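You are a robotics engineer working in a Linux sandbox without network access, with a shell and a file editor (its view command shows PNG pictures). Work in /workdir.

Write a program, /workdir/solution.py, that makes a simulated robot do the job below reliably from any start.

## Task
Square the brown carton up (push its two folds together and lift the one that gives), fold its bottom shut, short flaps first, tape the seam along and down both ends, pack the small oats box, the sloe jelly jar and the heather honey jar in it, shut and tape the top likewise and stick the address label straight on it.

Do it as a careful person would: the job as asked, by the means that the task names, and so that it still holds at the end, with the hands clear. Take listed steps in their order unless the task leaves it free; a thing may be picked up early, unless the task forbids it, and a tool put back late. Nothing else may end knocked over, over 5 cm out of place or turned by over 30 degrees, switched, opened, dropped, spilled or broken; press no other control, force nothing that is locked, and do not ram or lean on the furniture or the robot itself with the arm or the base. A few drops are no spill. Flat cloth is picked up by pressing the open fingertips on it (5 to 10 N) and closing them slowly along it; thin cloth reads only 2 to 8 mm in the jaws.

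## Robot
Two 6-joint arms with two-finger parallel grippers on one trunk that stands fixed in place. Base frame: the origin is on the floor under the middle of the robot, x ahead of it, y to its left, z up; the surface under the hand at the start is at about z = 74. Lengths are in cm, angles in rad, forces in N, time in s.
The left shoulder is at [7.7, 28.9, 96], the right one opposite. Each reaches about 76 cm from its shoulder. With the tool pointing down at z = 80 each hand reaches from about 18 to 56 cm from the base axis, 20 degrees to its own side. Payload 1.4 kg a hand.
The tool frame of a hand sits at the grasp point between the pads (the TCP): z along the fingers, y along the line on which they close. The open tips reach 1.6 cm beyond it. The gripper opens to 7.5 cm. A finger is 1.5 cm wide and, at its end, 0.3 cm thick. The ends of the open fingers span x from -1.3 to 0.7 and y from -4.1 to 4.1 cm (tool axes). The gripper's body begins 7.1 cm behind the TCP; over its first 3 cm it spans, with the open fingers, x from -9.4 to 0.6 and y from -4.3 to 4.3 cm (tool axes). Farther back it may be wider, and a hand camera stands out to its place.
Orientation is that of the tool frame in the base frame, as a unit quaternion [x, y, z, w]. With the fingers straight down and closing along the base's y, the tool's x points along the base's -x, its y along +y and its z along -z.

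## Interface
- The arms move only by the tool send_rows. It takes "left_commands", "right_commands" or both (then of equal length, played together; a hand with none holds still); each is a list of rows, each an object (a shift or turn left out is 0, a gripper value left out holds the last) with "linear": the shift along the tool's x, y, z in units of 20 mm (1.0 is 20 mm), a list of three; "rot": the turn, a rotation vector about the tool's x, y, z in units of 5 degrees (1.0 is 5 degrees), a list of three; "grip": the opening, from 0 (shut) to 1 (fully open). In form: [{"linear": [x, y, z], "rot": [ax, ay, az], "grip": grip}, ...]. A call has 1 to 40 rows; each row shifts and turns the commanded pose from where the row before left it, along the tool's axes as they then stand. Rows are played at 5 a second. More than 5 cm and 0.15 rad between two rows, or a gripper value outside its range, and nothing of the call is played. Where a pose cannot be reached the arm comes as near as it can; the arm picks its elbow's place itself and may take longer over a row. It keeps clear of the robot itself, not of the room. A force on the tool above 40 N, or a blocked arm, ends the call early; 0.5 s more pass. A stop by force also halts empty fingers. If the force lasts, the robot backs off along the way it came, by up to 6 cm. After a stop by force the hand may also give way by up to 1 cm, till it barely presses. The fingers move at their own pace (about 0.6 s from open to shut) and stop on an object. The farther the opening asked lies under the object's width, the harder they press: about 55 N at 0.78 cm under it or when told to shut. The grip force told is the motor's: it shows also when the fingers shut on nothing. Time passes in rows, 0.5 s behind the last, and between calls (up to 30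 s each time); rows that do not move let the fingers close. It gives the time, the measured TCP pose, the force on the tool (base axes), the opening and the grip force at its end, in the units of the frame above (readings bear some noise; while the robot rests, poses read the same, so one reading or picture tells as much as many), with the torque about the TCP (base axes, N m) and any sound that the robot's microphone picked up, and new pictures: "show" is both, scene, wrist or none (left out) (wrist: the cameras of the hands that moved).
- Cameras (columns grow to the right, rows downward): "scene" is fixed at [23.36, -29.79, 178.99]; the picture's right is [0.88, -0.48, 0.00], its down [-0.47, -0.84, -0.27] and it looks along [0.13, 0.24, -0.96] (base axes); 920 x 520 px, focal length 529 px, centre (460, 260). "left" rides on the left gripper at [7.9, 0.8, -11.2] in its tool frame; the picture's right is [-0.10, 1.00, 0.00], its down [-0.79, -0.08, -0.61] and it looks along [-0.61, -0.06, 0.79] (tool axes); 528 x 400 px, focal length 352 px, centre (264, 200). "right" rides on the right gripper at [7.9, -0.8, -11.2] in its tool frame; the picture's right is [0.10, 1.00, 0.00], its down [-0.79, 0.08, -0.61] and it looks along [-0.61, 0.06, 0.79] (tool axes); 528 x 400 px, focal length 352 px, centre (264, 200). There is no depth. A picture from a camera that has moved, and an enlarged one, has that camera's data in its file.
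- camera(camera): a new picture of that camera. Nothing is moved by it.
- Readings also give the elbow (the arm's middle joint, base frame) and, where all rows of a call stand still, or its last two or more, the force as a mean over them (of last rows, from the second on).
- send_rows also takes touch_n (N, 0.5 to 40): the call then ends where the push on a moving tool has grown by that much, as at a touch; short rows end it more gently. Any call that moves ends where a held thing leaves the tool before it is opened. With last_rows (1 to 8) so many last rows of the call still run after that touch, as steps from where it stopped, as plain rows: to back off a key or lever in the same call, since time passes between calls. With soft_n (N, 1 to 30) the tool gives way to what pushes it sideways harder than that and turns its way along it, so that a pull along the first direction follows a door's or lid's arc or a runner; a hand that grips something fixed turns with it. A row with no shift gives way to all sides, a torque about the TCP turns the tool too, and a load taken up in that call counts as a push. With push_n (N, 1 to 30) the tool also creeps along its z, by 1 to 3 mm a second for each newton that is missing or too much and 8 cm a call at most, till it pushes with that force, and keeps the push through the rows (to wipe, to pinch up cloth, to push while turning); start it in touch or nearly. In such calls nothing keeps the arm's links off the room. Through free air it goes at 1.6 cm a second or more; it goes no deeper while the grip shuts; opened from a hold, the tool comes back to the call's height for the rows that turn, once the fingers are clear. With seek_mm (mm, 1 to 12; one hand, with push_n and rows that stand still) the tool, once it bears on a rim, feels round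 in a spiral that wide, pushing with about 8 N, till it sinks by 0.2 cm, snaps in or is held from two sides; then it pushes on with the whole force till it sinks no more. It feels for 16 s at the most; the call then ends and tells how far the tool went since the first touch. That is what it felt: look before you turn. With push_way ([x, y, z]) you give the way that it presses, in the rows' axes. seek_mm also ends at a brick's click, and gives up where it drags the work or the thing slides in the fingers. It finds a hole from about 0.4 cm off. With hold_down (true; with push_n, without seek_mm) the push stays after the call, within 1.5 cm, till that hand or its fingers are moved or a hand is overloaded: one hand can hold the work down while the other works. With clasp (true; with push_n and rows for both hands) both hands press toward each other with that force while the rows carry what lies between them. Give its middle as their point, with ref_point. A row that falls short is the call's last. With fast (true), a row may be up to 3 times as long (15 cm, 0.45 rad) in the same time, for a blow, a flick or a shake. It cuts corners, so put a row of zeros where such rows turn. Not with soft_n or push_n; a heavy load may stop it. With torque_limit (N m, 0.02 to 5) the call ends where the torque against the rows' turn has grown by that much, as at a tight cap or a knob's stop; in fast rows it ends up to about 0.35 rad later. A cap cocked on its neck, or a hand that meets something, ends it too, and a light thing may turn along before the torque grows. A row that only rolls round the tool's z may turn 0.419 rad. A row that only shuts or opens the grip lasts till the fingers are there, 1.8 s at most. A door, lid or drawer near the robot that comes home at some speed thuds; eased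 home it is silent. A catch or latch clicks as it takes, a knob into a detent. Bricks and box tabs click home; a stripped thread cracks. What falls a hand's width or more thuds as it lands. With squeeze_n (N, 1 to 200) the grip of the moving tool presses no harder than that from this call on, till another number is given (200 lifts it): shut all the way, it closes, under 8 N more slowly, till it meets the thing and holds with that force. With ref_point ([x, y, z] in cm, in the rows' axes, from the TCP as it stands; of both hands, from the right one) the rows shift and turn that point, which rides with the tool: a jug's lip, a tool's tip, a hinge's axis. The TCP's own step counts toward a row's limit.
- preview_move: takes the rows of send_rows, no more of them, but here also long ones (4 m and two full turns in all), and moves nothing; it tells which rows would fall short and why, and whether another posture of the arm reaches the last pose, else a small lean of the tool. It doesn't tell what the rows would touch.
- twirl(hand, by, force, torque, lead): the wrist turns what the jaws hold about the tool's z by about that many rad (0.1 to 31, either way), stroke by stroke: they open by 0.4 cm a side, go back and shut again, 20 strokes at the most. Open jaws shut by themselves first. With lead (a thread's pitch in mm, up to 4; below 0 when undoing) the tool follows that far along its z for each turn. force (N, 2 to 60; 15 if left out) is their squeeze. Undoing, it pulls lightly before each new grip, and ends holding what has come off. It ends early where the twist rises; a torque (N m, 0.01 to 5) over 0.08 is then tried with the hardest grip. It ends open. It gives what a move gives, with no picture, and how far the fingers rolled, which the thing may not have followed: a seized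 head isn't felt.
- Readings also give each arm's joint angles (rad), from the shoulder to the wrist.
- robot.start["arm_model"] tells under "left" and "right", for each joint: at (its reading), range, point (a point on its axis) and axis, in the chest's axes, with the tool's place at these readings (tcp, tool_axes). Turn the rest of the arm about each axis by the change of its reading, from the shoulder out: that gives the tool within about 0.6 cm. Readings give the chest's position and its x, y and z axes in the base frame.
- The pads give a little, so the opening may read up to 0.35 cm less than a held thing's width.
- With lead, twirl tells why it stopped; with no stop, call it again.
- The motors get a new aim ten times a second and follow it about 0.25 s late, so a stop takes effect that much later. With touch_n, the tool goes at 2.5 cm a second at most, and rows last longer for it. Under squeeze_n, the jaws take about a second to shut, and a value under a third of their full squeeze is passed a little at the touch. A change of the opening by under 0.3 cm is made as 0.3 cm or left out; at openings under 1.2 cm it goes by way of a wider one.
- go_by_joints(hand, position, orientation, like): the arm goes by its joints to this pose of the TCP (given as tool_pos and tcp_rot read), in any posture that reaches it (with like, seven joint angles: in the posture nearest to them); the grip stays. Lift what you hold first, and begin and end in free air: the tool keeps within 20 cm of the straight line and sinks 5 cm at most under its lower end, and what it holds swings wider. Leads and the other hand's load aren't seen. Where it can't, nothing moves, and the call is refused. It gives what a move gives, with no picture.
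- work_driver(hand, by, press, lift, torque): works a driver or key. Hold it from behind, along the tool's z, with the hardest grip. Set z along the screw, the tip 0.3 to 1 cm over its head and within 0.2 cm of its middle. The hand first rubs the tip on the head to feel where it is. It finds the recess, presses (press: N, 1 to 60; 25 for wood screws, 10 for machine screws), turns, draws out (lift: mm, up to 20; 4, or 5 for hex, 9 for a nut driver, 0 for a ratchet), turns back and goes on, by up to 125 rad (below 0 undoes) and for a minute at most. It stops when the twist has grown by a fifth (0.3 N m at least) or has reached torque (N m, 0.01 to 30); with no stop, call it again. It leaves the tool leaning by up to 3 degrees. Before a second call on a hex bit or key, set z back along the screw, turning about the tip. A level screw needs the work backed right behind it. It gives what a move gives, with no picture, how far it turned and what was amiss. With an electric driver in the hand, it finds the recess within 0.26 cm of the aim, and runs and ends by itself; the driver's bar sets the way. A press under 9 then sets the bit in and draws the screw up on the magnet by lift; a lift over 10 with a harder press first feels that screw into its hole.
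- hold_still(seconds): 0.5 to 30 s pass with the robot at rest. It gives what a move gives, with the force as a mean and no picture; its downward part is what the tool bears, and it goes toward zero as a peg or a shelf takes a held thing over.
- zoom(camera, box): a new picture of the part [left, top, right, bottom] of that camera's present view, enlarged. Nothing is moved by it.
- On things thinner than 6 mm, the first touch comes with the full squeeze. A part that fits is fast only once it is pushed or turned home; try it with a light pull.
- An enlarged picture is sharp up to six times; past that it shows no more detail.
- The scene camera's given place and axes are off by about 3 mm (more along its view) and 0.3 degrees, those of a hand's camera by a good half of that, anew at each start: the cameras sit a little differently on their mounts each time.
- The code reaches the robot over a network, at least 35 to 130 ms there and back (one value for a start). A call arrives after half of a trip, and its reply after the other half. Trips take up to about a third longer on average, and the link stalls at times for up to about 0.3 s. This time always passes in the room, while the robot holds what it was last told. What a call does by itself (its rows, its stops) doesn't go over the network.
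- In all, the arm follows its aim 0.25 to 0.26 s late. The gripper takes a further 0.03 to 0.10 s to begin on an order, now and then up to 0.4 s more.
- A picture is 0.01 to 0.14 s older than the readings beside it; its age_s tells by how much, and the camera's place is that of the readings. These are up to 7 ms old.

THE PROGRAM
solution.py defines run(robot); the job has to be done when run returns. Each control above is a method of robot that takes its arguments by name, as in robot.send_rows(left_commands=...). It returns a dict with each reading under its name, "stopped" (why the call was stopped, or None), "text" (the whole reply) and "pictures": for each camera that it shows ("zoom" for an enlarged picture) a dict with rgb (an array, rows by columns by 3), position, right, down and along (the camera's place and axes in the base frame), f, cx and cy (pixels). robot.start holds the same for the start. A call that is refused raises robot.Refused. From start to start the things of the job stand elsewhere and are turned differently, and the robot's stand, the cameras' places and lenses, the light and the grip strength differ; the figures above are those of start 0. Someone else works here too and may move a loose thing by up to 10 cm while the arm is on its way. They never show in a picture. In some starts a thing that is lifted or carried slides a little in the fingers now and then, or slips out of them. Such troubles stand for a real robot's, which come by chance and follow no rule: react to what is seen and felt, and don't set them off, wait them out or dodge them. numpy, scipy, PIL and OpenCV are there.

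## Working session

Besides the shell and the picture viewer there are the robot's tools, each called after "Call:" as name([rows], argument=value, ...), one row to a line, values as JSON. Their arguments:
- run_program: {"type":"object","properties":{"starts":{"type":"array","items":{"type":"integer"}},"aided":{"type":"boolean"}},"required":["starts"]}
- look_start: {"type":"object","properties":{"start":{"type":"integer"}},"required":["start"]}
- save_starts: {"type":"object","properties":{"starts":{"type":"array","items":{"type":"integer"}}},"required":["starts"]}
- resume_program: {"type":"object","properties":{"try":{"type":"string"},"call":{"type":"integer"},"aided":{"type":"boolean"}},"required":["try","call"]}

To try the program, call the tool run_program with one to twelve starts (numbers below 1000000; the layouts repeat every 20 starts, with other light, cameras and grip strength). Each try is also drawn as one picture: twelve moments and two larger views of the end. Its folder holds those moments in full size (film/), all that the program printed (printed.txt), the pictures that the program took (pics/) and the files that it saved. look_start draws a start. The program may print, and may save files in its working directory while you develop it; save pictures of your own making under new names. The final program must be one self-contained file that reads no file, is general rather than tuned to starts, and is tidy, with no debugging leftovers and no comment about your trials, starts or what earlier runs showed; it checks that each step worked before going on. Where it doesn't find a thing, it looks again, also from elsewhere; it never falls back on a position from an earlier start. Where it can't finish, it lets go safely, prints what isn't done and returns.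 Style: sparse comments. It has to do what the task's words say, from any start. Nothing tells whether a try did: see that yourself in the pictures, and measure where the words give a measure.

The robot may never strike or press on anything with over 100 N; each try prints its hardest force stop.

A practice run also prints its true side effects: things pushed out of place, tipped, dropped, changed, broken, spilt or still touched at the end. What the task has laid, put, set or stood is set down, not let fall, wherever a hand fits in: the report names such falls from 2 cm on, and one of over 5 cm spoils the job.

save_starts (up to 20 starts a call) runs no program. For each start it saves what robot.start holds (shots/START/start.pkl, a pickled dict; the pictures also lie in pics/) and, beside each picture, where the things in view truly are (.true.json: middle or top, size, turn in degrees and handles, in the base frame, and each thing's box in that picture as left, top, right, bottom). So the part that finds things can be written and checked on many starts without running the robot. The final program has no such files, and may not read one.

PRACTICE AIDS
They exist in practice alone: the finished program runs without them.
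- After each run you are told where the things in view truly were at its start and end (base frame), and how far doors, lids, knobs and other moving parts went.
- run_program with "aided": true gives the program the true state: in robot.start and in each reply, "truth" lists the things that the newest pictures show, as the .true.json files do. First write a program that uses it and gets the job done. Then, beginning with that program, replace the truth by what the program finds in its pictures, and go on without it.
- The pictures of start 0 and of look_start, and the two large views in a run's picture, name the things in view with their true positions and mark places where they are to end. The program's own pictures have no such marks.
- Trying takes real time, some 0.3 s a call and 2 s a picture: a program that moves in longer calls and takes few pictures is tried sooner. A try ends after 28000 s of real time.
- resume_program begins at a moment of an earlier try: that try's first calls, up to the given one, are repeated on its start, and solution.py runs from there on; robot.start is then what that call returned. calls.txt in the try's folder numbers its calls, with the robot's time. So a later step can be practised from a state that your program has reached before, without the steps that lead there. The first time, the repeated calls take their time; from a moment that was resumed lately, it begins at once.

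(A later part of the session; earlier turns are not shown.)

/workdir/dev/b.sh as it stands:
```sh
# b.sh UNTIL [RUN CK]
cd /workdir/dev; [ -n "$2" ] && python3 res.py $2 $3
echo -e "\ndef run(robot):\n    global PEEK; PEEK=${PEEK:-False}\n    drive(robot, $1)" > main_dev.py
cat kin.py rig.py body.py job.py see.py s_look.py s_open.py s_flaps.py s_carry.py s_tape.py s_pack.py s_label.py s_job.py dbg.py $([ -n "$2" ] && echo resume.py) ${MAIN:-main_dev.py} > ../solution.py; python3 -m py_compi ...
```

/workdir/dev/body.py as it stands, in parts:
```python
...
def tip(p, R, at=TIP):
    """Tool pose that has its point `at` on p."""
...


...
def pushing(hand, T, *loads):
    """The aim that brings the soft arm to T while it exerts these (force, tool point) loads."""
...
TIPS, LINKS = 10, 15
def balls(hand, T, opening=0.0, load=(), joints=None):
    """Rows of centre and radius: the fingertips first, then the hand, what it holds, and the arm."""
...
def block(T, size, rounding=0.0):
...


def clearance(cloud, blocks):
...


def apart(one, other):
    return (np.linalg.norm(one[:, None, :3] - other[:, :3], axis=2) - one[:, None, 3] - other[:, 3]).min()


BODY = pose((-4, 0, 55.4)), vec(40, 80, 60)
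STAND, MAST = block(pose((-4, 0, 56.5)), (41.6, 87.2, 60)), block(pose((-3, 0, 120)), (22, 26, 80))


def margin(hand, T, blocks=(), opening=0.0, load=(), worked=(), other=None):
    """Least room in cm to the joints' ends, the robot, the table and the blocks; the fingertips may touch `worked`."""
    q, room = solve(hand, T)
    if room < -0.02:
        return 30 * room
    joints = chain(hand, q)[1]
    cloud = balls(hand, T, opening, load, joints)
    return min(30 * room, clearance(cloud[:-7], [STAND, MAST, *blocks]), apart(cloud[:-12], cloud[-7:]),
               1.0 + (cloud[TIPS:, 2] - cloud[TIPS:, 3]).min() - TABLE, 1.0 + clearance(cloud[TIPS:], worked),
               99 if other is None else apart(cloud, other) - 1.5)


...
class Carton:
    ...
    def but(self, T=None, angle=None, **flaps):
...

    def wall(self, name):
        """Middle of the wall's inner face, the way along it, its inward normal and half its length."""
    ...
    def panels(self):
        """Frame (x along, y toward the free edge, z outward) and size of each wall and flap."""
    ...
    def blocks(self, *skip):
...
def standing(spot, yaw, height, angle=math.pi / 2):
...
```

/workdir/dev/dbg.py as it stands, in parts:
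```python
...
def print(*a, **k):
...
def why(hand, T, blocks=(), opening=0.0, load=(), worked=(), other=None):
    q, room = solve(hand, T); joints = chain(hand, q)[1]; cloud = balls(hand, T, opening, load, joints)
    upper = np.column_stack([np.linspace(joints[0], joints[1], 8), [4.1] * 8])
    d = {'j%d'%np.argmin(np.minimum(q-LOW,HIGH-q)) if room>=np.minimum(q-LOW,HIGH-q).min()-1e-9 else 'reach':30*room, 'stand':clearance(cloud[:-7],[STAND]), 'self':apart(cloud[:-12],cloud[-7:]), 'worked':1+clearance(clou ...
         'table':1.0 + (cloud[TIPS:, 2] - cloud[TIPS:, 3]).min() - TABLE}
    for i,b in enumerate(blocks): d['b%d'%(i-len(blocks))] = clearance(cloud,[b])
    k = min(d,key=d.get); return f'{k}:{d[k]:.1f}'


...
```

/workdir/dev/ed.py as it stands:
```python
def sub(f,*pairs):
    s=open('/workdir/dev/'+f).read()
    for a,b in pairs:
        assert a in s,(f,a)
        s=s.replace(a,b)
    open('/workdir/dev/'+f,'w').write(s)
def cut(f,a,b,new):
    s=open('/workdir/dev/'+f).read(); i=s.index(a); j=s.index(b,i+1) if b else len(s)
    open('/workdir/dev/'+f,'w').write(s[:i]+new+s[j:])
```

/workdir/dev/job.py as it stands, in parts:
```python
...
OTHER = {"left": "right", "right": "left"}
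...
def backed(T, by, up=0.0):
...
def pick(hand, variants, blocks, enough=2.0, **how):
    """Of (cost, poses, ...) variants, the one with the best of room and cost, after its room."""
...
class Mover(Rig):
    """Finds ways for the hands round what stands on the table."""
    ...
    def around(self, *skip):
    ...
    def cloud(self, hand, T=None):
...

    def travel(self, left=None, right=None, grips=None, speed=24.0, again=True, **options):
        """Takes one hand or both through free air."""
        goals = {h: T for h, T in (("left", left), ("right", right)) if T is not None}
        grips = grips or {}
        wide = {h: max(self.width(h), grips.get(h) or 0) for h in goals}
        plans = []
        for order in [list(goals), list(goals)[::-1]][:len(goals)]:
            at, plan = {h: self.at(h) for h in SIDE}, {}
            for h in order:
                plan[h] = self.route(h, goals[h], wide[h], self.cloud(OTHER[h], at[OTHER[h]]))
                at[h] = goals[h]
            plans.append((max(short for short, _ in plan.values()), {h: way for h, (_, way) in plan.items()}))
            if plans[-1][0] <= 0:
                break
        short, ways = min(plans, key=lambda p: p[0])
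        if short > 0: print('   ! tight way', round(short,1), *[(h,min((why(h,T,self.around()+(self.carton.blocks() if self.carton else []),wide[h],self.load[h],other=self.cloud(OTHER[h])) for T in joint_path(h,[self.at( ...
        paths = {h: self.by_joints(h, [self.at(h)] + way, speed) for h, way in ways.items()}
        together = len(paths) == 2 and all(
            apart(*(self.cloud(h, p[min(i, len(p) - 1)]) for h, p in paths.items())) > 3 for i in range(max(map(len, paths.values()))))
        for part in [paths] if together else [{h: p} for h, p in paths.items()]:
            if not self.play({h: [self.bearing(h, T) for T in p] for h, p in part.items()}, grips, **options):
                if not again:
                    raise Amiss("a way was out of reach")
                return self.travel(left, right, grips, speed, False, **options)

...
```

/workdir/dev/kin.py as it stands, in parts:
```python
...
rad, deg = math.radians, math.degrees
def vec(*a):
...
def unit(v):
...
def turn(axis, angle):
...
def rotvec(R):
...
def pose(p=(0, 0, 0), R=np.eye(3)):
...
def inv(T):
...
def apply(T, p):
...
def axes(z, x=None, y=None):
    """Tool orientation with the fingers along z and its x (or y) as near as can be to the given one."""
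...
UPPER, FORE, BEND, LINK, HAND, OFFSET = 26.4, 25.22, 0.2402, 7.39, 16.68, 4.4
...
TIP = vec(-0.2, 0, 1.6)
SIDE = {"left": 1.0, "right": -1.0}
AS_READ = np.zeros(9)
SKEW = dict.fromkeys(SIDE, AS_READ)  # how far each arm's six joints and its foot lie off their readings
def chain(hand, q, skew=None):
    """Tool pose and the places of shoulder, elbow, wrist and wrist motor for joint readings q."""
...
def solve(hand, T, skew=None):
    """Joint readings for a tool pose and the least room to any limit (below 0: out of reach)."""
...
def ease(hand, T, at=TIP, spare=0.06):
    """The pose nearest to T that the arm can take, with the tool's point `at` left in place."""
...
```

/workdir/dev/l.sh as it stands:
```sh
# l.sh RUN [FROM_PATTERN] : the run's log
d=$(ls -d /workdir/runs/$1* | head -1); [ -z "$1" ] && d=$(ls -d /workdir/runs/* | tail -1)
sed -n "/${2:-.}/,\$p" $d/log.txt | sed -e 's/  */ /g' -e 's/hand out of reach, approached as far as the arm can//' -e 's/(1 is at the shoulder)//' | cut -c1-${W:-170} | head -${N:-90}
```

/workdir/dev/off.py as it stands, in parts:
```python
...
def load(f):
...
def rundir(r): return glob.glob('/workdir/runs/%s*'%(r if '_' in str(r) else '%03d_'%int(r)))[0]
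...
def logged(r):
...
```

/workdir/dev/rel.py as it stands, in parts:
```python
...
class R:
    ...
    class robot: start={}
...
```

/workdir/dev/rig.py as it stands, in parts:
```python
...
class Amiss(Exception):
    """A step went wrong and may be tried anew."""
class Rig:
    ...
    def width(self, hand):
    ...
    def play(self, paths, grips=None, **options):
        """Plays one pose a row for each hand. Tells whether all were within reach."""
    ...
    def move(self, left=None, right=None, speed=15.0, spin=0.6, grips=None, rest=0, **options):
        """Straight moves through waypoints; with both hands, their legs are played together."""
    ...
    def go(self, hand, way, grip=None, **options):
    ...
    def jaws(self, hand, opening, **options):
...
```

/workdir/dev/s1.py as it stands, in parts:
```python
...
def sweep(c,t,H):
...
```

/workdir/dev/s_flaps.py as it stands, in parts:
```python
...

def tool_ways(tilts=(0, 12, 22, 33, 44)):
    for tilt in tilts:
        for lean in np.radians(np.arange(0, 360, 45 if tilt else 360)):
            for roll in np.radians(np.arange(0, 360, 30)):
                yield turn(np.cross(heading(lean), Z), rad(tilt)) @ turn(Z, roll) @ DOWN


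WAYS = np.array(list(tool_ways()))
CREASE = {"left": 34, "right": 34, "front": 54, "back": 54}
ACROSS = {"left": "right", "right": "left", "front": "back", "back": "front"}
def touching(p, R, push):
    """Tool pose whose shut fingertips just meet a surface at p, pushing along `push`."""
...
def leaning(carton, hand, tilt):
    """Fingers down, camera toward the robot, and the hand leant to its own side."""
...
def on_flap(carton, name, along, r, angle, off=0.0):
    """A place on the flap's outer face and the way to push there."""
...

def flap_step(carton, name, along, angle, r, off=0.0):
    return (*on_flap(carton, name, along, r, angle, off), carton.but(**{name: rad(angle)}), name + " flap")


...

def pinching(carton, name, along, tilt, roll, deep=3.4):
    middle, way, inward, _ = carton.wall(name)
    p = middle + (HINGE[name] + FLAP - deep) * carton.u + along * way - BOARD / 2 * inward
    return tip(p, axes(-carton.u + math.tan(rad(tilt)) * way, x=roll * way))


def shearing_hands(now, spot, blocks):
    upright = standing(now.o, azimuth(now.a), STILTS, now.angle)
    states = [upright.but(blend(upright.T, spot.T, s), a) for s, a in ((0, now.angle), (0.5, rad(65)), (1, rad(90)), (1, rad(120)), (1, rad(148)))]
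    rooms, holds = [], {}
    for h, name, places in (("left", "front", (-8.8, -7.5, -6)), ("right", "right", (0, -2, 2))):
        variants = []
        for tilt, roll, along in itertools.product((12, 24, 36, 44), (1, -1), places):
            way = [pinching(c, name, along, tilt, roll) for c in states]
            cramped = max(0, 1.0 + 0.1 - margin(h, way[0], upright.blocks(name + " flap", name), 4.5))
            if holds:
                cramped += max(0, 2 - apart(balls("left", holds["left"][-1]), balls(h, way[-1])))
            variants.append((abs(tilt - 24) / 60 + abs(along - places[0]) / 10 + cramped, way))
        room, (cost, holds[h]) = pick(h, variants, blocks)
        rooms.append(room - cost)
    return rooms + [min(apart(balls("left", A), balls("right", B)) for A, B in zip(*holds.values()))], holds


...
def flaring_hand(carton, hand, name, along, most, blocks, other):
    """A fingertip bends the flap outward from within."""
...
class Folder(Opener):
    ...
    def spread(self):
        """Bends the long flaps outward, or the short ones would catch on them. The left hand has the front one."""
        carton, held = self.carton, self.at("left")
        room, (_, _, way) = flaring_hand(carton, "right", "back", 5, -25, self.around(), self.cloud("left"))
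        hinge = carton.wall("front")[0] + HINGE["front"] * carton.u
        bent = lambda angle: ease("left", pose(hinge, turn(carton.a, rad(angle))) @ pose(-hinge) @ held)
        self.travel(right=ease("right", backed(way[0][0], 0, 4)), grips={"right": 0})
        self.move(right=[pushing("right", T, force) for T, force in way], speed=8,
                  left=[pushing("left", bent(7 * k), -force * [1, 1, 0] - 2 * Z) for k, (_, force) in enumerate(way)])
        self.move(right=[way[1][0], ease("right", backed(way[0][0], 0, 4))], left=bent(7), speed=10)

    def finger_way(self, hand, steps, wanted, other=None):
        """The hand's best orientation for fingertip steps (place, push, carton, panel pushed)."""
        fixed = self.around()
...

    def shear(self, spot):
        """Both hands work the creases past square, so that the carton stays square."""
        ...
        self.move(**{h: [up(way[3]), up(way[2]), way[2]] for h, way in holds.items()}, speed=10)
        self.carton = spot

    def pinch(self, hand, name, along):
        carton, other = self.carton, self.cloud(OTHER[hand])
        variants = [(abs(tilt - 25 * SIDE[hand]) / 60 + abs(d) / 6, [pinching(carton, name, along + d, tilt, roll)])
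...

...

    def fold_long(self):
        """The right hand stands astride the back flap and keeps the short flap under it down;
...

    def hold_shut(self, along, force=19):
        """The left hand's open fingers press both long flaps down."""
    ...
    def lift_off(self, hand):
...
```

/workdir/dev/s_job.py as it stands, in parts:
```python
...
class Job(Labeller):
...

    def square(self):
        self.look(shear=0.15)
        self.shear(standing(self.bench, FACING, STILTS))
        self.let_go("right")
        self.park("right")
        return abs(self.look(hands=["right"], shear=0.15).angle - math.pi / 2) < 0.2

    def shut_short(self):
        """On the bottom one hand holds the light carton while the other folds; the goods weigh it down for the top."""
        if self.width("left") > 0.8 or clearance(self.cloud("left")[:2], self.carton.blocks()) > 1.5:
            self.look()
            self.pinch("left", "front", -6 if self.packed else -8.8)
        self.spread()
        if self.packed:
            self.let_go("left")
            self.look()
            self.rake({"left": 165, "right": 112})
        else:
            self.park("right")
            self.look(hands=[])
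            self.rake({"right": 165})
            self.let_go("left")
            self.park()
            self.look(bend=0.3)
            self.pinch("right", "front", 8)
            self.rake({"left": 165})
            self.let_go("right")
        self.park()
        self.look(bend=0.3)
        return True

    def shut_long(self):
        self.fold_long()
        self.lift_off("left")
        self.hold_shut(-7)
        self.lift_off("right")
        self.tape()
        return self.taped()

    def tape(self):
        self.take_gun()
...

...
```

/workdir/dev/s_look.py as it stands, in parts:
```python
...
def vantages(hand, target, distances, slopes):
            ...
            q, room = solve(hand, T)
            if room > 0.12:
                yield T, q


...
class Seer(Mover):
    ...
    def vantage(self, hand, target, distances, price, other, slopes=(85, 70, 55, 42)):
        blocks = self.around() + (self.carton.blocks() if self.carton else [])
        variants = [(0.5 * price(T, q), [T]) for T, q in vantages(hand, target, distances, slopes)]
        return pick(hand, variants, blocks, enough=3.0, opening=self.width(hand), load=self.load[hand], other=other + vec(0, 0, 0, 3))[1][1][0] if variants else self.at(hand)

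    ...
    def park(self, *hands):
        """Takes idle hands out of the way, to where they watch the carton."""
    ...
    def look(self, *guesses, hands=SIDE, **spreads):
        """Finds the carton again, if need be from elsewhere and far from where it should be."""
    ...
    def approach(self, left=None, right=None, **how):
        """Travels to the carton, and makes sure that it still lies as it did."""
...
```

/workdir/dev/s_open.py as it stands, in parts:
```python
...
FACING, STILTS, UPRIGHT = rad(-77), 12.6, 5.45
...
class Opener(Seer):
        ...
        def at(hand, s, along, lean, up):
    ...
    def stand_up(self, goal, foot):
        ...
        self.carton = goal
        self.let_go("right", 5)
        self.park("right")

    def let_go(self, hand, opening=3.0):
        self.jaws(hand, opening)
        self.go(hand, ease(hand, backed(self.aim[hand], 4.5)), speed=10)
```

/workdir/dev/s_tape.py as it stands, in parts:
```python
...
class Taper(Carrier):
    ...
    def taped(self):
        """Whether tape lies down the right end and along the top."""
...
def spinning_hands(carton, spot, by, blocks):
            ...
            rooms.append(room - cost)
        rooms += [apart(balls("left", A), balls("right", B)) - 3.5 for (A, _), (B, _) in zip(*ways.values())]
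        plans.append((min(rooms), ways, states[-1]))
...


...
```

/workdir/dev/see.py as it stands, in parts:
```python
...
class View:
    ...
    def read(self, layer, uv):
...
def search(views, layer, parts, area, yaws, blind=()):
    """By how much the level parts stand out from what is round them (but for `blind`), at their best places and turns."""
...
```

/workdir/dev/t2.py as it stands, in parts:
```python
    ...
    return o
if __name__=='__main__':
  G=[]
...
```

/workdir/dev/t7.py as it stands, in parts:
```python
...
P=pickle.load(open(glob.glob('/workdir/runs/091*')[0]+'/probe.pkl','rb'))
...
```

```bash
cd /workdir/dev; N=45 ./l.sh 092 'look#77'; cat > t6.py <<'E'
exec(open('off.py').read())
L=logged(92)
for i in (31,37):
    l=L[i][1]; SKEW.update(l['skew']); h='right'; T=l[h]; q=solve(h,T)[0]; J=chain(h,q)[1]; print(T[:3,3],q,J[1],J[2],J[3],why(h,T),clearance(balls(h,T)[:-7],[MAST]))
exec(open('t7.py').read().split('\n',2)[2].split('ok,bad')[0])
SKEW.update(dict.fromkeys(SIDE,AS_READ)); start={h:P[k][1][0] for k,h in enumerate(SIDE)}
cl=lambda h,q:balls(h,chain(h,q)[0],7.5,(),chain(h,q)[1])
out=[]
for h,qs,t in P:
    m=re.search(r'\(row (\d+): ([^;]*)',t)
    if m and 'other' in m.group(2):
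        k=int(m.group(1)); A,B=cl(h,(qs[k]+qs[k-1])/2),cl(OTHER[h],start[OTHER[h]]); D=np.linalg.norm(A[:,None,:3]-B[:,:3],axis=2)-A[:,None,3]-B[:,3]
        out.append((round(D.min(),1),*np.unravel_index(D.argmin(),D.shape)))
print(len(A),sorted(out))
E
python3 t6.py
```

```text
 look#77 slr [0.69] d0.09 o[ 37.9 -14.3 86.6] yaw-75 th78 err[-0.4 -0.1] 0 th-0 flaps -6 -4 0 168 / -5 -3 2 88
 finger left -0.7
 ! stop 357.8 out of reach ['left : row 2 (row 2: the arm would meet the other arm; short by 1.1 cm and 0.035 rad)']
 ! stop 358.6 out of reach ['left : row 1 (row 1: the arm would meet the other arm; short by 0.9 cm and 0.017 rad)']
 ! stop 359.4 stopped in row 2 (left hand): the arm was blocked (arm near the other arm); the commanded pose is now the meas []
 AMISS stopped in row 2 (left hand): the arm was blocked (arm near the other arm); the commanded pose is no
== shut_short () t365
 look#80 slr [0.57] d0.10 o[ 38.8 -15.3 86.6] yaw-72 th87 err[-0.3 -0.1] 0 th-4 flaps -4 -4 15 115 / -3 -3 16 88
 pinch 0.8
 look#83 slr [0.59] d0.12 o[ 38.8 -15.3 86.6] yaw-72 th87 err[-0.3 -0.1] 1 th-4 flaps -4 -4 15 115 / -1 -3 16 88
 look#86 slr [0.61] d0.17 o[ 40. -16.6 86.8] yaw-69 th87 err[-0. -0.2] 1 th-3 flaps -8 -5 16 100 / -11 -3 18 88
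 finger right 0.0
 lag {'right': -1.8}
 look#89 slr [0.69] d0.08 o[ 40.1 -19.1 86.6] yaw-71 th87 err[-0.3 -0.1] 0 th-1 flaps -7 -5 16 114 / -7 -4 19 88
 pinch 2.0
 look#92 slr [0.53] d0.12 o[ 40.2 -19.1 86.6] yaw-71 th87 err[-0.2 -0.1] 0 th-1 flaps -7 -5 16 114 / -9 -4 18 88
 finger left -0.9
 lag {'left': 6.4}
 lag {'left': 8.2}
 lag {'left': 8.2}
 ! stop 422.7 out of reach ['left : row 2 (row 2: the arm would meet the other arm; short by 1.4 cm and 0.035 rad)']
 ! stop 424.6 out of reach ['right : row 1 (row 1: the arm would meet the other arm; short by 1.4 cm and 0.035 rad)']
 ! tight way 0.0 ('right', 'other:-1.1') ('left', 'reach:-1.4')
 look#95 slr [0.59] d0.08 o[ 39.9 -17.1 86.6] yaw-73 th87 err[-0.4 -0.1] 1 th-1 flaps -5 -5 28 100 / -4 -5 101 88
-- ck 6 call 254 real 706
== shut_long () t450
 back 2.0
 front 2.0
 ! stop 470.9 stopped in row 4 (left hand): the arm was blocked; the commanded pose is now the measured one []
 AMISS stopped in row 4 (left hand): the arm was blocked; the commanded pose is now the measured one
== shut_long () t478
 back 2.0
 front 2.0
 ! stop 483.6 out of reach ['right : row 2 (row 2: joint 4 at its end ; short by 2.0 cm and 0.087 rad)']
 ! stop 484.8 out of reach ['right : row 1 (row 1: joint 4 at its end ; short by 3.0 cm and 0.105 rad)']
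 AMISS a way was out of reach
 ! stop 486.1 out of reach ['right : row 1 (row 1: joint 4 at its end ; short by 0.9 cm and 0.017 rad)']
== shut_long () t492
 back 2.0
 front 2.0
 hold 2.0
 take gun 2.0
 found gun k0 0.57 true[ 35.7 -57.9 76.9] yaw24.0 tilt0 err[-0. -0.5] 0
 [540.8] gripped | r [ 39.7 -56.2 75.9] e[0.5 0.5 0.4] r1.4 F[-1 -2 1] w2.18
 in hand gun [0.02 0.01 0.06] [0. 0. 0.1] 0.45
[ 14.12 -43.39  89.04] [-1.49  0.5   2.09  1.44  0.84 -0.84] [  5.69 -44.56 119.54] [  7.18 -62.37 101.74] [  6.99 -60.17  93.21] stand:1.3 27.95913054469191
[ 14.55 -43.6   88.49] [-1.46  0.5   2.08  1.4   0.84 -0.83] [  6.16 -44.38 119.61] [  8.25 -62.27 101.96] [  8.03 -60.44  93.34] stand:0.8 27.77670426422955
Counter({"the arm would meet the robot's body": 352, 'every row is in reach': 310, 'the arm would meet the other arm': 38})
54 [(-2.8, 19, 18), (-2.4, 21, 12), (-2.0, 26, 18), (-1.6, 19, 6), (-1.3, 3, 22), (-1.3, 11, 20), (-1.2, 22, 22), (-1.1, 39, 50), (-0.7, 21, 4), (0.0, 22, 39), (0.1, 21, 16), (0.2, 40, 22), (0.3, 38, 14), (0.4, 19, 39), (0.4, 39, 20), (0.5, 23, 14), (0.8, 39, 22), (0.9, 39, 22), (0.9, 39, 39), (1.0, 40, 22), (1.1, 39, 10), (1.1, 39, 12), (1.2, 39, 20), (1.2, 39, 22), (1.3, 39, 0), (1.3, 41, 22), (1.5, 39, 20), (1.6, 39, 22), (1.7, 26, 39), (1.8, 39, 39), (1.9, 1, 20), (1.9, 40, 22), (2.0, 39, 20), (2.1, 23, 25), (2.1, 39, 39), (2.3, 23, 39), (2.9, 39, 39), (3.9, 41, 39)]
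```

```bash
cd /workdir/dev; cat > e32.py <<'E'

def run(robot):
    rig = Mover(robot); out=[]
    rng=np.random.default_rng(5)
    def one(h):
        while True:
            T=tip(vec(38,-8+7*SIDE[h],90)+rng.uniform(-10,10,3),WAYS[rng.integers(len(WAYS))])
            q,room=solve(h,T)
            if room>0.05 and margin(h,T)>1.4: return T,q
    for k in range(900):
        while True:
            G={h:one(h) for h in SIDE}
            if -4<apart(*(balls(h,G[h][0],7.5) for h in SIDE))<2: break
        call,Q={},{}
        for h in SIDE:
            q0=solve(h,rig.at(h))[0]; mid=G[h][1]-vec(0.45,0,0,0,0,0)
            qs=[q0+(mid-q0)*s for s in np.linspace(0,1,15)]+[mid+(G[h][1]-mid)*s for s in np.linspace(0,1,27)[1:]]
            P=[chain(h,a)[0] for a in qs]; rows=[]
            for A,B in zip(P,P[1:]):
                s=inv(A)@B; rows.append({"linear": (s[:3,3]/2).tolist(), "rot": (rotvec(s[:3,:3])/rad(5)).tolist()})
            call[h+'_commands']=rows; Q[h]=np.array(qs)
        try: t=robot.preview_move(**call)['text']
        except robot.Refused as e: t='REFUSED '+str(e)
        out.append((Q,t))
    pickle.dump(out,open('probe.pkl','wb'))
E
MAIN=e32.py ./b.sh 0
```

```text
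built
```

Call:
run_program(starts=[27], aided=true)

```text
start 27: the program ran to its end; ended at 58 s after 900 calls; force stops 0; side effects: none; picture: runs/093_start27/film.png
truly, at the start (base frame, cm): brown carton middle [38.3, -16.7, 74.2], turned -110.0 degrees; small oats box middle [46.3, 27.3, 75.8], turned 80.0 degrees; brown carton inside top [34.1, -15.2, 81.8], turned -110.0 degrees; sloe jelly jar middle [28.2, 15.1, 77.1], turned -118.0 degrees; heather honey jar middle [23.0, 27.1, 77.1], turned 69.0 degrees; address label middle [45.1, 9.6, 81.5], turned -124.0 degrees; brown carton left bottom flap middle [31.5, -10.5, 74.8], turned to 0.0 degrees (shut 90.0, open 0.0); brown carton front bottom flap middle [29.9, -13.7, 74.2], turned to 0.0 degrees (shut 90.0, open 0.0); brown carton left wall middle [39.5, -13.4, 74.8], turned to 2.0 degrees (shut 90.0, open 0.0); brown carton back bottom flap middle [24.8, -27.8, 75.1], turned to 0.0 degrees (shut 90.0, open 0.0); brown carton left top flap middle [47.5, -16.3, 74.8], turned to 0.0 degrees (shut 90.0, open 0.0); brown carton back wall middle [33.2, -30.8, 75.1], turned to 178.0 degrees (shut 90.0, open 0.0); brown carton front top flap middle [46.6, -19.7, 74.2], turned to 0.0 degrees (shut 90.0, open 0.0); label feeder middle [47.3, 8.1, 77.7], turned -124.0 degrees; brown carton back top flap middle [41.6, -33.8, 75.1], turned to 0.0 degrees (shut 90.0, open 0.0)
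truly, at the end (base frame, cm): brown carton middle [38.3, -16.7, 74.2], turned -110.0 degrees; small oats box middle [46.3, 27.3, 75.8], turned 80.0 degrees; brown carton inside top [34.1, -15.2, 81.8], turned -110.0 degrees; sloe jelly jar middle [28.2, 15.1, 77.1], turned -118.0 degrees; heather honey jar middle [23.0, 27.1, 77.1], turned 69.0 degrees; address label middle [45.1, 9.6, 81.5], turned -124.0 degrees; brown carton left bottom flap middle [31.5, -10.5, 74.8], turned to 0.0 degrees (shut 90.0, open 0.0); brown carton front bottom flap middle [29.9, -13.7, 74.2], turned to 0.0 degrees (shut 90.0, open 0.0); brown carton left wall middle [39.5, -13.4, 74.8], turned to 2.0 degrees (shut 90.0, open 0.0); brown carton back bottom flap middle [24.8, -27.8, 75.1], turned to 0.0 degrees (shut 90.0, open 0.0); brown carton left top flap middle [47.5, -16.3, 74.8], turned to 0.0 degrees (shut 90.0, open 0.0); brown carton back wall middle [33.2, -30.8, 75.1], turned to 178.0 degrees (shut 90.0, open 0.0); brown carton front top flap middle [46.6, -19.7, 74.2], turned to 0.0 degrees (shut 90.0, open 0.0); label feeder middle [47.3, 8.1, 77.7], turned -124.0 degrees; brown carton back top flap middle [41.6, -33.8, 75.1], turned to 0.0 degrees (shut 90.0, open 0.0)
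truly, parts that move: brown carton left bottom flap turns from 90 (shut) to 0 (open) degrees: 0 at the start, 0 to 0 on the way, 0 at the end; brown carton front bottom flap turns from 90 (shut) to 0 (open) degrees: 0 at the start, 0 to 0 on the way, 0 at the end; brown carton left wall turns from 90 (shut) to 0 (open) degrees: 2 at the start, 2 to 2 on the way, 2 at the end; brown carton back bottom flap turns from 90 (shut) to 0 (open) degrees: 0 at the start, 0 to 0 on the way, 0 at the end; brown carton left top flap turns from 90 (shut) to 0 (open) degrees: 0 at the start, 0 to 0 on the way, 0 at the end; brown carton back wall turns from 90 (shut) to 0 (open) degrees: 178 at the start, 178 to 178 on the way, 178 at the end; brown carton front top flap turns from 90 (shut) to 0 (open) degrees: 0 at the start, 0 to 0 on the way, 0 at the end; brown carton back top flap turns from 90 (shut) to 0 (open) degrees: 0 at the start, 0 to 0 on the way, 0 at the end
```

```bash
cd /workdir/dev; cat > t7.py <<'E'
exec(open('off.py').read())
import re,collections
P=pickle.load(open(rundir(93)+'/probe.pkl','rb'))
print(collections.Counter(re.sub(r'[\d.]+','',(re.findall(r'\(row \d+: ([^;]*)',t) or [t[:30]])[0]) for q,t in P))
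bad,ok=[],[]
for Q,t in P:
    ms=[(int(a),b) for a,b in re.findall(r'\(row (\d+): ([^;]*)',t)]
    if not ms: ok.append({h:Q[h][-1] for h in SIDE})
    elif 'other' in min(ms)[1] and min(ms)[0]>15:
        k=min(ms)[0]; bad.append({h:(Q[h][k]+Q[h][k-1])/2 for h in SIDE})
cl=lambda h,q:balls(h,chain(h,q)[0],7.5,(),chain(h,q)[1])
def near(Q):
    A,B=(cl(h,Q[h]) for h in SIDE); D=np.linalg.norm(A[:,None,:3]-B[:,:3],axis=2)-A[:,None,3]-B[:,3]
    return D.min(),*np.unravel_index(D.argmin(),D.shape)
if __name__=='__main__':
  name=lambda i:'fin' if i<24 else 'palm' if i<33 else 'body' if i<36 else 'cam' if i<39 else 'motor' if i==39 else 'link' if i==40 else 'fore' if i<47 else 'upper'
  G=collections.defaultdict(list)
  for Q in bad: d,i,j=near(Q); G[tuple(sorted((name(i),name(j))))].append(d)
  for k,v in sorted(G.items(),key=lambda kv:-len(kv[1])): print(k,len(v),np.percentile(v,[0,25,50,75,100]).round(1))
  print(len(ok),np.percentile([near(Q)[0] for Q in ok],[0,25,50]))
E
python3 t7.py
```

```text
Counter({'every row is in reach': 558, 'the arm would meet the other arm': 342})
('fin', 'motor') 90 [-1.2  0.4  1.2  1.8  2.6]
('fin', 'fin') 39 [-2.  -1.3  0.   0.7  2.4]
('fin', 'palm') 28 [-2.2 -1.6 -0.7  0.8  3. ]
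('cam', 'motor') 28 [-2.3 -1.2  0.5  1.   2.4]
('motor', 'motor') 23 [0.3 1.4 1.7 2.1 3.6]
('motor', 'palm') 18 [-0.4  0.9  1.4  2.   2.5]
('fore', 'motor') 16 [0.5 1.4 2.3 2.6 3.2]
('fin', 'fore') 16 [-0.6  1.   1.2  1.5  2. ]
('cam', 'fin') 13 [-2.3 -2.1 -1.5 -0.6  1.6]
('cam', 'fore') 10 [-0.   0.2  0.7  0.8  1.2]
('body', 'cam') 9 [-3.6 -2.2 -1.9 -0.5  0.4]
('body', 'fin') 9 [-2.9 -2.6 -0.1  0.5  1.5]
('cam', 'palm') 9 [-2.1 -1.6 -1.1 -0.7  0.5]
('link', 'motor') 7 [1.8 1.9 2.1 2.2 2.3]
('cam', 'link') 6 [-1.5 -0.9 -0.5  1.2  2. ]
('fore', 'palm') 5 [1.1 1.3 1.6 1.7 2.7]
('palm', 'palm') 4 [-1.6 -1.  -0.6  0.3  2.3]
('fin', 'link') 3 [0.7 1.  1.3 1.6 1.9]
('body', 'motor') 3 [1.7 1.9 2.1 2.2 2.3]
('cam', 'cam') 2 [-2.6 -2.3 -2.  -1.7 -1.4]
('body', 'palm') 1 [-2.9 -2.9 -2.9 -2.9 -2.9]
558 [-3.97 -1.95 -0.51]
```

```bash
cd /workdir/dev; cat > t8.py <<'E'
exec(open('t7.py').read().split("if __name__")[0])
def prep(Qs):
    out=[]
    for h in SIDE:
        C,F=[],[]
        for Q in Qs:
            T,J=chain(h,Q[h]); C.append(balls(h,T,7.5,(),J)[:47]); joint=apply(T,(-OFFSET,0,-HAND)); d=unit(joint-J[2]); x0=unit(joint-J[3]); F.append([d,x0,SIDE[h]*np.cross(d,x0),T[:3,0],SIDE[h]*T[:3,1],T[:3,2]])
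        out.append((np.array(C),np.array(F)))
    return out
B,O=prep(bad),prep(ok)
grp=np.array([0]*4+[1]*8+[2]*6+[3]*6+[4]*9+[5]*3+[6]*2+[7]+[8]+[9]+[10]*6)
def dist(S,p):
    cs=[]
    for C,F in S:
        C=C.copy(); C[:,:,3]+=p[grp]
        C[:,39,:3]+=np.einsum('k,nkj->nj',p[11:14],F[:,:3]); C[:,40,:3]+=np.einsum('k,nkj->nj',p[14:17],F[:,:3]); C[:,38,:3]+=np.einsum('k,nkj->nj',p[17:20],F[:,3:])
        cs.append(C.astype(np.float32))
    A,Bb=cs; D=np.sqrt(np.maximum((A[...,:3]**2).sum(-1)[:,:,None]+(Bb[...,:3]**2).sum(-1)[:,None]-2*A[...,:3]@Bb[...,:3].transpose(0,2,1),0))-A[:,:,None,3]-Bb[:,None,:,3]
    return D.min((1,2))
res=lambda p:np.r_[dist(B,p),np.minimum(dist(O,p),0),0.3*p]
p=least_squares(res,np.zeros(20)+0.01,diff_step=None,jac=lambda p:np.array([(res(p+0.05*e)-res(p-0.05*e))/0.1 for e in np.eye(20)]).T,max_nfev=25).x
print(p[:11].round(1),p[11:].round(1)); print(np.percentile(dist(B,p),[0,5,25,50,75,95,100]).round(1),np.percentile(dist(O,p),[0,5,25,50]).round(1))
E
python3 t8.py
```

```text
Counter({'every row is in reach': 558, 'the arm would meet the other arm': 342})
[-0.2 -0.2 -1.6 -0.7 -0.6 -4.1 -1.  -0.7 -1.2 -1.3 -2.4] [-0.4 -3.3 -1.7 -2.3  0.5 -3.5  0.6  1.7 -0.4]
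[-2.1 -1.2 -0.2  0.4  1.   2.2  4.7] [-3.5 -1.5 -0.4  0.5]
```

```bash
cd /workdir/dev; cat > p1.py <<'E'
from ed import *
cut('t8.py','grp=np',None,'''grp=np.array([0]*12+[1]*12+[2]*9+[3]*3+[4]*2+[5]+[6]+[7]+[8]*6)
def dist(S,p):
    cs=[]
    for C,F in S:
        C=C.copy(); m=C[:,39:40].copy(); C[:,:,3]+=p[grp]
        C[:,39,:3]+=np.einsum('k,nkj->nj',p[9:12],F[:,:3]); C[:,40,:3]+=np.einsum('k,nkj->nj',p[12:15],F[:,:3])
        m[:,0,:3]+=np.einsum('k,nkj->nj',p[15:18],F[:,:3]); m[:,0,3]+=p[18]
        cs.append((np.concatenate([C,m],1)-[38,-8,95,0]).astype(np.float32))
    A,Bb=cs; D=np.sqrt(np.maximum((A[...,:3]**2).sum(-1)[:,:,None]+(Bb[...,:3]**2).sum(-1)[:,None]-2*A[...,:3]@Bb[...,:3].transpose(0,2,1),0))-A[:,:,None,3]-Bb[:,None,:,3]
    return D.min((1,2))
res=lambda p:np.r_[dist(B,p),np.minimum(dist(O,p),0),0.3*p]
for init in ((0,-4,0),(-5,-2,0),(0,5,0),(0,0,4)):
    p0=np.zeros(19)+0.01; p0[15:18]=init; p0[18]=-1
    s=least_squares(res,p0,jac=lambda p:np.array([(res(p+0.05*e)-res(p-0.05*e))/0.1 for e in np.eye(19)]).T,max_nfev=25,loss='soft_l1'); p=s.x
    print(round(s.cost),p[:9].round(1),p[9:].round(1)); print('  ',np.percentile(dist(B,p),[0,5,25,50,75,95,100]).round(1),np.percentile(dist(O,p),[0,5,25,50]).round(1))
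''')
E
python3 p1.py; python3 t8.py; python3 - <<'E'
import pickle,glob
P=pickle.load(open(glob.glob('/workdir/runs/093*')[0]+'/probe.pkl','rb'))
for q,t in [p for p in P if 'other' in p[1]][:4]: print(t[:330])
E
```

```text
Counter({'every row is in reach': 558, 'the arm would meet the other arm': 342})
199 [-0.2 -1.1 -0.8 -2.6 -1.9 -0.9 -2.3 -2.4 -1.8] [ 1.1 -0.6 -4.4  1.8  1.7 -5.   0.9 -6.5 -2.1 -2. ]
   [-2.3 -1.  -0.3  0.2  1.1  3.   4.6] [-2.3 -0.9 -0.2  0.5]
161 [-0.5 -1.  -0.7 -2.9 -1.3 -0.9 -2.2 -1.9 -2.2] [ 1.7 -5.2 -2.  -0.6 -1.2 -5.9 -4.3 -4.4 -2.4 -2.2]
   [-2.3 -0.9 -0.3  0.3  0.9  2.2  4.4] [-1.8 -1.  -0.1  0.5]
202 [-0.2 -1.1 -0.7 -3.4 -1.3 -0.8 -1.7 -1.8 -2.9] [  0.2  -4.9  -2.1  -1.    0.3 -11.1   0.9   4.4  -0.7  -1.7]
   [-2.7 -1.2 -0.2  0.3  1.1  2.7  5.3] [-2.9 -1.  -0.2  0.5]
170 [-0.4 -1.  -1.  -2.5 -1.3 -0.8 -1.9 -2.  -2. ] [-2.3 -5.6 -0.8 -0.4 -1.4 -6.2  3.3 -3.2 -3.5 -2.4]
   [-2.  -1.1 -0.3  0.4  1.   2.2  4.1] [-2.1 -0.9 -0.2  0.4]
left hand would fall short: row 40 (row 40: the arm would meet the other arm; short by 0.5 cm and 0.017 rad; no clear posture reaches the last pose from here; it does with the tool turned by [-0.262, 0.0, 0.0] rad about the base axes)
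left hand would fall short: row 33 (row 33: the arm would meet the other arm; short by 0.4 cm and 0.0 rad; no clear posture reaches the last pose from here; it does with the tool turned by [-0.367, -0.367, 0.07] rad about the base axes)
right hand would fall short: row 40 (row 40: the arm would meet the other arm; short by 0.6 cm and 0.017 rad; another posture of the arm reaches the last pose)
left hand would fall short: row 40 (row 40: the arm would meet the other arm; short by 0.5 cm and 0.017 rad; another posture of the arm reaches the last pose)
```

```bash
cd /workdir/dev; cat > p1.py <<'E'
from ed import *
sub('body.py',('''def apart(one, other):
    return (np.linalg.norm(one[:, None, :3] - other[:, :3], axis=2) - one[:, None, 3] - other[:, 3]).min()
''','''def apart(one, other):
    return (np.linalg.norm(one[:, None, :3] - other[:, :3], axis=2) - one[:, None, 3] - other[:, 3]).min()


def between(one, other):
    """Room between the two arms, whose links the robot keeps farther apart than its hands."""
    return apart(*(cloud + np.outer(cloud[:, 3] > 3.5, (0, 0, 0, 0.9)) for cloud in (one, other))) - 1.0
'''),('apart(cloud, other) - 1.5)','between(cloud, other))'))
sub('dbg.py',('apart(cloud,other)-1.5','between(cloud,other)'),("'stand':clearance(cloud[:-7],[STAND])","'stand':clearance(cloud[:-7],[STAND,MAST])"))
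sub('job.py',('apart(*(self.cloud(h, p[min(i, len(p) - 1)]) for h, p in paths.items())) > 3','between(*(self.cloud(h, p[min(i, len(p) - 1)]) for h, p in paths.items())) > 1.5'))
sub('s_look.py',('0.5 * price(T, q)','0.2 * price(T, q)'),('if room > 0.12:','if room > 0.12 and q[0] > -1.0:'))
sub('s_tape.py',('apart(balls("left", A), balls("right", B)) - 3.5','between(balls("left", A), balls("right", B)) - 1.5'))
sub('s_flaps.py',('max(0, 2 - apart(balls("left"','max(0, 1 - between(balls("left"'),('[min(apart(balls("left", A)','[min(between(balls("left", A)'))
E
python3 p1.py; cat > t9.py <<'E'
exec(open('off.py').read())
def steps_of(carton,hand,last,side,rr):
    arc=[(42,6.4),(62,6.0),(80,5.5),(100,5.1),(128,(4.9+rr)/2),(last,rr)]
    return [flap_step(carton,hand,side,a,r) for a,r in arc]
c=standing((38,-13),FACING,STILTS)
w=lambda L:min(L,key=lambda t:float(t.split(':')[1]))
names=list(c.panels())
for hand in SIDE:
  cc=c.but(right=rad(92)) if hand=='left' else c
  for side,rr in ((-5,4.9),(-5,3.6),(-4,3.6),(-2.5,3.6)):
    S=steps_of(cc,hand,165,side,rr); out=[]
    for ta,tb,roll in itertools.product(range(-10,35,8),range(-8,40,8),range(0,360,30)):
        R=axes(-Z+math.tan(rad(ta))*SIDE[hand]*c.a+math.tan(rad(tb))*c.b,x=turn(Z,rad(roll))@-c.b)
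        P=[touching(p,turn(np.cross(Z,cc.wall(hand)[2]),rad(max(0,deg(k.flaps[hand])-135)/3))@R,push) for p,push,k,n in S]
        room=9
        for T,(p,push,k,n) in zip(P[::-1],S[::-1]):
            room=min(room,margin(hand,T,k.blocks(n),worked=[block(*k.panels()[n])]))
            if room<-0.3: break
        if room>-0.3: out.append((room,ta,tb,roll,P))
    out.sort(key=lambda o:-o[0]); print(hand,side,rr,len(out))
    for room,ta,tb,roll,P in out[:3]:
        o=OTHER[hand]; cl=np.vstack([balls(hand,T) for T in P])
        V=[(0,[pinching(cc,'front',-SIDE[o]*al,SIDE[o]*t,r)],al,t,r) for al in (9,7.5,6) for t in (20,32,44,55,66) for r in (1,-1)]
        pr,v=pick(o,V,cc.blocks('front','front flap'),enough=4,opening=4.5,other=cl)
        print('  ',round(room,1),ta,tb,roll,[why(hand,T,k.blocks(n),worked=[block(*k.panels()[n])]) for T,(p,push,k,n) in zip(P,S)][::5],round(pr,1),v[2:],why(o,v[1][0],cc.blocks('front','front flap'),4.5,other=cl))
print(names)
E
python3 t9.py | tr -d "'"
```

```text
left -5 4.9 8
   0.2 14 0 330 [b-10:0.8, b-5:0.2] 4 (9, 20, -1) b-2:4.2
   0.1 6 0 0 [j3:1.5, b-10:0.1] 4 (9, 20, -1) b-2:4.2
   0.0 14 -8 330 [b-10:1.2, b-5:0.0] 4 (9, 20, 1) other:4.1
left -5 3.6 12
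   0.4 6 0 0 [j3:1.5, b-5:0.4] 4 (9, 20, -1) b-2:4.2
   0.4 14 -8 330 [b-10:1.2, b-5:0.4] 4 (9, 20, 1) other:4.1
   0.3 14 0 330 [b-10:0.8, b-10:0.3] 4 (9, 20, -1) b-2:4.2
left -4 3.6 20
   0.8 14 -8 300 [b-10:2.3, b-5:0.8] 4 (9, 20, -1) b-2:4.2
   0.4 6 0 0 [j3:0.7, b-5:0.4] 4 (9, 20, -1) b-2:4.2
   0.4 6 8 0 [b-10:2.4, b-5:0.4] 4 (9, 32, -1) b-2:4.2
left -2.5 3.6 32
   1.0 14 -8 270 [j3:1.7, b-5:1.0] 4 (9, 20, -1) other:4.2
   0.8 6 8 330 [j3:1.6, b-7:0.8] 4 (9, 32, -1) b-2:4.2
   0.8 14 0 300 [b-10:3.4, b-5:0.8] 4 (9, 20, -1) b-2:4.2
right -5 4.9 20
   0.5 6 -8 30 [b-10:1.2, b-7:0.5] 1.9 (6, 32, -1) b-5:1.9
   0.4 -2 -8 0 [j3:0.9, b-7:0.4] 1.9 (6, 32, -1) b-5:1.9
   0.3 6 0 30 [b-10:0.7, b-10:0.3] 1.9 (6, 32, -1) b-5:1.9
right -5 3.6 30
   0.9 -2 0 0 [b-10:1.6, b-2:0.9] 1.9 (6, 32, -1) b-5:1.9
   0.8 -2 -8 0 [j3:0.9, b-2:0.8] 1.9 (6, 32, -1) b-5:1.9
   0.7 -2 -8 30 [j3:1.2, b-7:0.7] 1.9 (6, 32, -1) other:1.9
right -4 3.6 45
   1.0 -10 0 0 [b-10:2.6, b-10:1.0] 1.1 (6, 32, -1) other:1.1
   0.9 6 -8 60 [j3:1.2, b-10:0.9] 0.9 (7.5, 32, -1) b-5:0.9
   0.9 -2 -8 60 [j3:1.0, b-10:0.9] 0.7 (6, 44, -1) other:0.7
right -2.5 3.6 67
   1.1 6 0 60 [b-10:3.5, b-10:1.1] 0.9 (7.5, 32, -1) b-5:0.9
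   1.1 -2 0 60 [b-10:3.5, b-10:1.1] 0.8 (6, 44, -1) b-5:0.8
   1.0 6 -8 90 [j3:1.0, b-2:1.5] 0.8 (7.5, 32, -1) other:0.8
[front, front flap, front lower, back, back flap, back lower, left, left flap, left lower, right, right flap, right lower]
```

```bash
cd /workdir/dev; cat > p1.py <<'E'
from ed import *
cut('s_flaps.py','def tool_ways(','CREASE =','')
cut('s_flaps.py','def flap_step(','def pinching(','''def raking(carton, hand, last, blocks, other=None):
    """The start, and the poses, ways to push and forces, of fingertips that fold a short flap in to this angle.
    They push beside the front flap, or the carton would shear."""
    inward, name, variants = carton.wall(hand)[2], hand + " flap", []
    arc = (42, 6.4, -5.7), (62, 6.0, -5.5), (80, 5.5, -5.2), (100, 5.1, -5), (min(last, 128), 4.7, -5), (last, 4.4, -5)
    flaps = [block(*carton.but(**{hand: rad(a)}).panels()[name]) for a, _, _ in arc]
    for tilt, lean, roll in itertools.product((-2, 6, 14, 22), (-8, 0, 8, 18), (-60, -30, 0, 30, 60)):
        R = turn(carton.a, rad(lean)) @ leaning(carton, hand, tilt) @ turn(Z, rad(roll))
        way = [touching(p, turn(np.cross(Z, inward), rad(max(0, a - 135) / 3)) @ R, push) for a, r, along in arc for p, push in [on_flap(carton, hand, along, r, a)]]
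        cramped = max(0, -min(clearance(balls(hand, way[k])[TIPS:], [flaps[k]]) for k in (0, 2, 5)))
        start = touching(on_flap(carton, hand, -5.7, 4.8, 0, 2.0)[0], R, inward)
        variants.append((cramped + abs(tilt - 6) / 80 + abs(lean) / 80 + abs(roll) / 100, way + [start]))
    room, (cost, (*way, start)) = pick(hand, variants, blocks + carton.blocks(name), other=other)
    print('   rake', hand, round(room, 1), round(cost, 1))  #D
    while clearance(balls(hand, start)[:-LINKS], [block(*carton.panels()[name])]) < 1.5:
        start = pose(-0.5 * inward) @ start
    return start, [(T, on_flap(carton, hand, 0, r, max(30, a - 12))[1], CREASE[hand] * min(1.25, 0.6 + a / 200) / r) for T, (a, r, _) in zip(way, arc)]


''')
cut('s_flaps.py','    def finger_way(','    def shear(','')
cut('s_flaps.py','    def pinch(','    def fold_long(','''    def pinch(self, hand, other):
        """Takes hold of the front flap, clear of the balls that the other hand will sweep."""
        carton = self.carton
        variants = [(abs(tilt - 25) / 60 + abs(along - 8) / 8, [pinching(carton, "front", -SIDE[hand] * along, SIDE[hand] * tilt, roll)])
                    for tilt in (0, 10, 20, 32, 44) for roll in (1, -1) for along in (9, 7.5, 6, 4.5)]
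        room, (_, (T,)) = pick(hand, variants, self.around() + carton.blocks("front", "front flap"), opening=4.5, other=other)
        print('   pinch', round(room,1))  #D
        self.approach(**{hand: ease(hand, backed(T, 4.5))}, grips={hand: 4.5})
        self.go(hand, T, speed=8)
        self.jaws(hand, 0, squeeze_n=25)
        if not 0.12 < self.width(hand) < 0.8: print('   ! pinch width', self.width(hand))  #D

    def rake(self, most, holder=None):
        """Folds short flaps in to these angles, past level so that they stay down. Tells which of them went along."""
        carton, ways, swept = self.carton, {}, None
        for hand, last in most.items():
            ways[hand] = raking(carton, hand, last, self.around(), swept)
            swept = np.vstack([balls(hand, T) for T, _, _ in ways[hand][1]])
        if holder:
            self.pinch(holder, swept)
        held = holder and self.at(holder)
        (self.travel if holder else self.approach)(**{h: ease(h, way[0]) for h, way in ways.items()}, grips=dict.fromkeys(ways, 0))
        more, brace, drift = dict.fromkeys(ways, 0.0), np.zeros(3), np.zeros(3)
        for k in range(6):
            step = {h: way[1][k] for h, way in ways.items()}
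            for _ in range(3):
                force = {h: (need + more[h]) * push for h, (_, push, need) in step.items()}
                aims = {h: pushing(h, pose(drift) @ step[h][0], force[h]) for h in step}
                if holder:
                    aims[holder] = pushing(holder, held, brace - sum(force.values()) * [1, 1, 0] - 2 * Z)
                self.move(**aims, speed=10)
                if holder:
                    drift = carton.a * ((apply(self.at(holder), TIP) - apply(held, TIP)) @ carton.a)
                lag = {h: (apply(T, TIP) + drift - apply(self.at(h), TIP)) @ push for h, (T, push, _) in step.items()}
                print('   lag', k, *[round(v, 1) for v in lag.values()], round(drift @ carton.a, 1))  #D
                more, brace = {h: np.clip(more[h] + 1.5 * lag[h], 0, 4) for h in step}, 0.6 * brace - drift
                if max(lag.values()) < 0.8:
                    break
            if max(lag.values()) > 2.5:
                break
        back = {h: [pose(drift) @ T for T, _, _ in way[1][min(k, 4)::-1][:4]] for h, way in ways.items()}
        self.move(**{h: way + [backed(way[-1], 0, 4)] for h, way in back.items()}, **{holder: held} if holder else {}, speed=15)
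        done = [h for h in most if k == 5 and -2.8 < lag[h] < 1.5]
        self.carton = carton.but(**{h: rad(min(88, 0.6 * (most[h] - 11))) for h in done})
        if holder:
            self.let_go(holder)
        return done

''')
sub('s_flaps.py',('''        """Bends the long flaps outward, or the short ones would catch on them. The left hand has the front one."""
        carton, held = self.carton, self.at("left")
        room, (_, _, way) = flaring_hand(carton, "right", "back", 5, -25, self.around(), self.cloud("left"))
''','''        """Bends the long flaps outward, or the short ones would catch on them."""
        carton = self.carton
        room, (_, _, way) = flaring_hand(carton, "right", "back", 5, -25, self.around(), None)
        self.pinch("left", np.vstack([balls("right", T) for T, _ in way]))
        held = self.at("left")
'''),('''left=bent(7), speed=10)
''','''left=bent(7), speed=10)
        self.let_go("left")
        self.park()
'''),
('''        self.carton = spot

''','''        self.carton = spot
        self.let_go("left", "right")

'''))
sub('s_open.py',('''    def let_go(self, hand, opening=3.0):
        self.jaws(hand, opening)
        self.go(hand, ease(hand, backed(self.aim[hand], 4.5)), speed=10)''','''    def let_go(self, *hands, opening=3.0):
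        self.play({h: [self.at(h)] * 2 for h in hands}, dict.fromkeys(hands, opening))
        self.move(**{h: ease(h, backed(self.aim[h], 4.5)) for h in hands}, speed=10)'''),('self.let_go("right", 5)','self.let_go("right", opening=5)'))
cut('s_job.py','    def square(','    def tape(','''    def square(self):
        self.look(shear=0.15)
        self.shear(standing(self.bench, FACING, STILTS))
        self.park()
        return abs(self.look(shear=0.15).angle - math.pi / 2) < 0.15

    def look_at_flaps(self, **choices):
        """Looks which of these angles the flaps are nearest to."""
        return self.look(*(self.carton.but(**dict(zip(choices, np.radians(angles)))) for angles in itertools.product(*choices.values())), bend=0.25)

    def shut_short(self):
        """On the bottom one hand holds the light carton while the other folds; the goods weigh it down for the top."""
        if self.round == 0:
            self.upright = ["right", "left"]
        c = self.look_at_flaps(**{h: (deg(self.carton.flaps[h]), 30, 60) for h in self.upright if self.round})
        if self.round or self.packed or max(c.flaps["front"], c.flaps["back"]) > rad(4):
            self.spread()
            self.look()
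        for hands in [["left", "right"]] if self.packed else [[h] for h in self.upright]:
            done = self.rake({h: 112 if self.packed and h == "right" else 165 for h in hands}, None if self.packed else OTHER[hands[0]])
            self.upright = [h for h in self.upright if h not in done]
            self.park()
            if done != hands:
                return False
            self.look(bend=0.2)
        return True

    def shut_long(self):
        c = self.look_at_flaps(front=(0, 45, 88), back=(0, 45, 88)) if self.round else self.carton
        if min(c.flaps["front"], c.flaps["back"]) < rad(75):
            self.fold_long()
            self.lift_off("left")
            self.hold_shut(-7)
            self.lift_off("right")
        else:
            self.hold_shut(-7)
        self.tape()
        return self.taped()

''')
sub('job.py',('speed=24.0, again=True, **options):','speed=24.0, tries=2, **options):'),('''                if not again:
                    raise Amiss("a way was out of reach")
                return self.travel(left, right, grips, speed, False, **options)''','''                if tries == 1:
                    raise Amiss("a way was out of reach")
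                return self.travel(left, right, grips, speed, tries - 1, **options)'''))
E
python3 p1.py; ./b.sh 9 92 4
```

```text
092_start27 call 127
built
```

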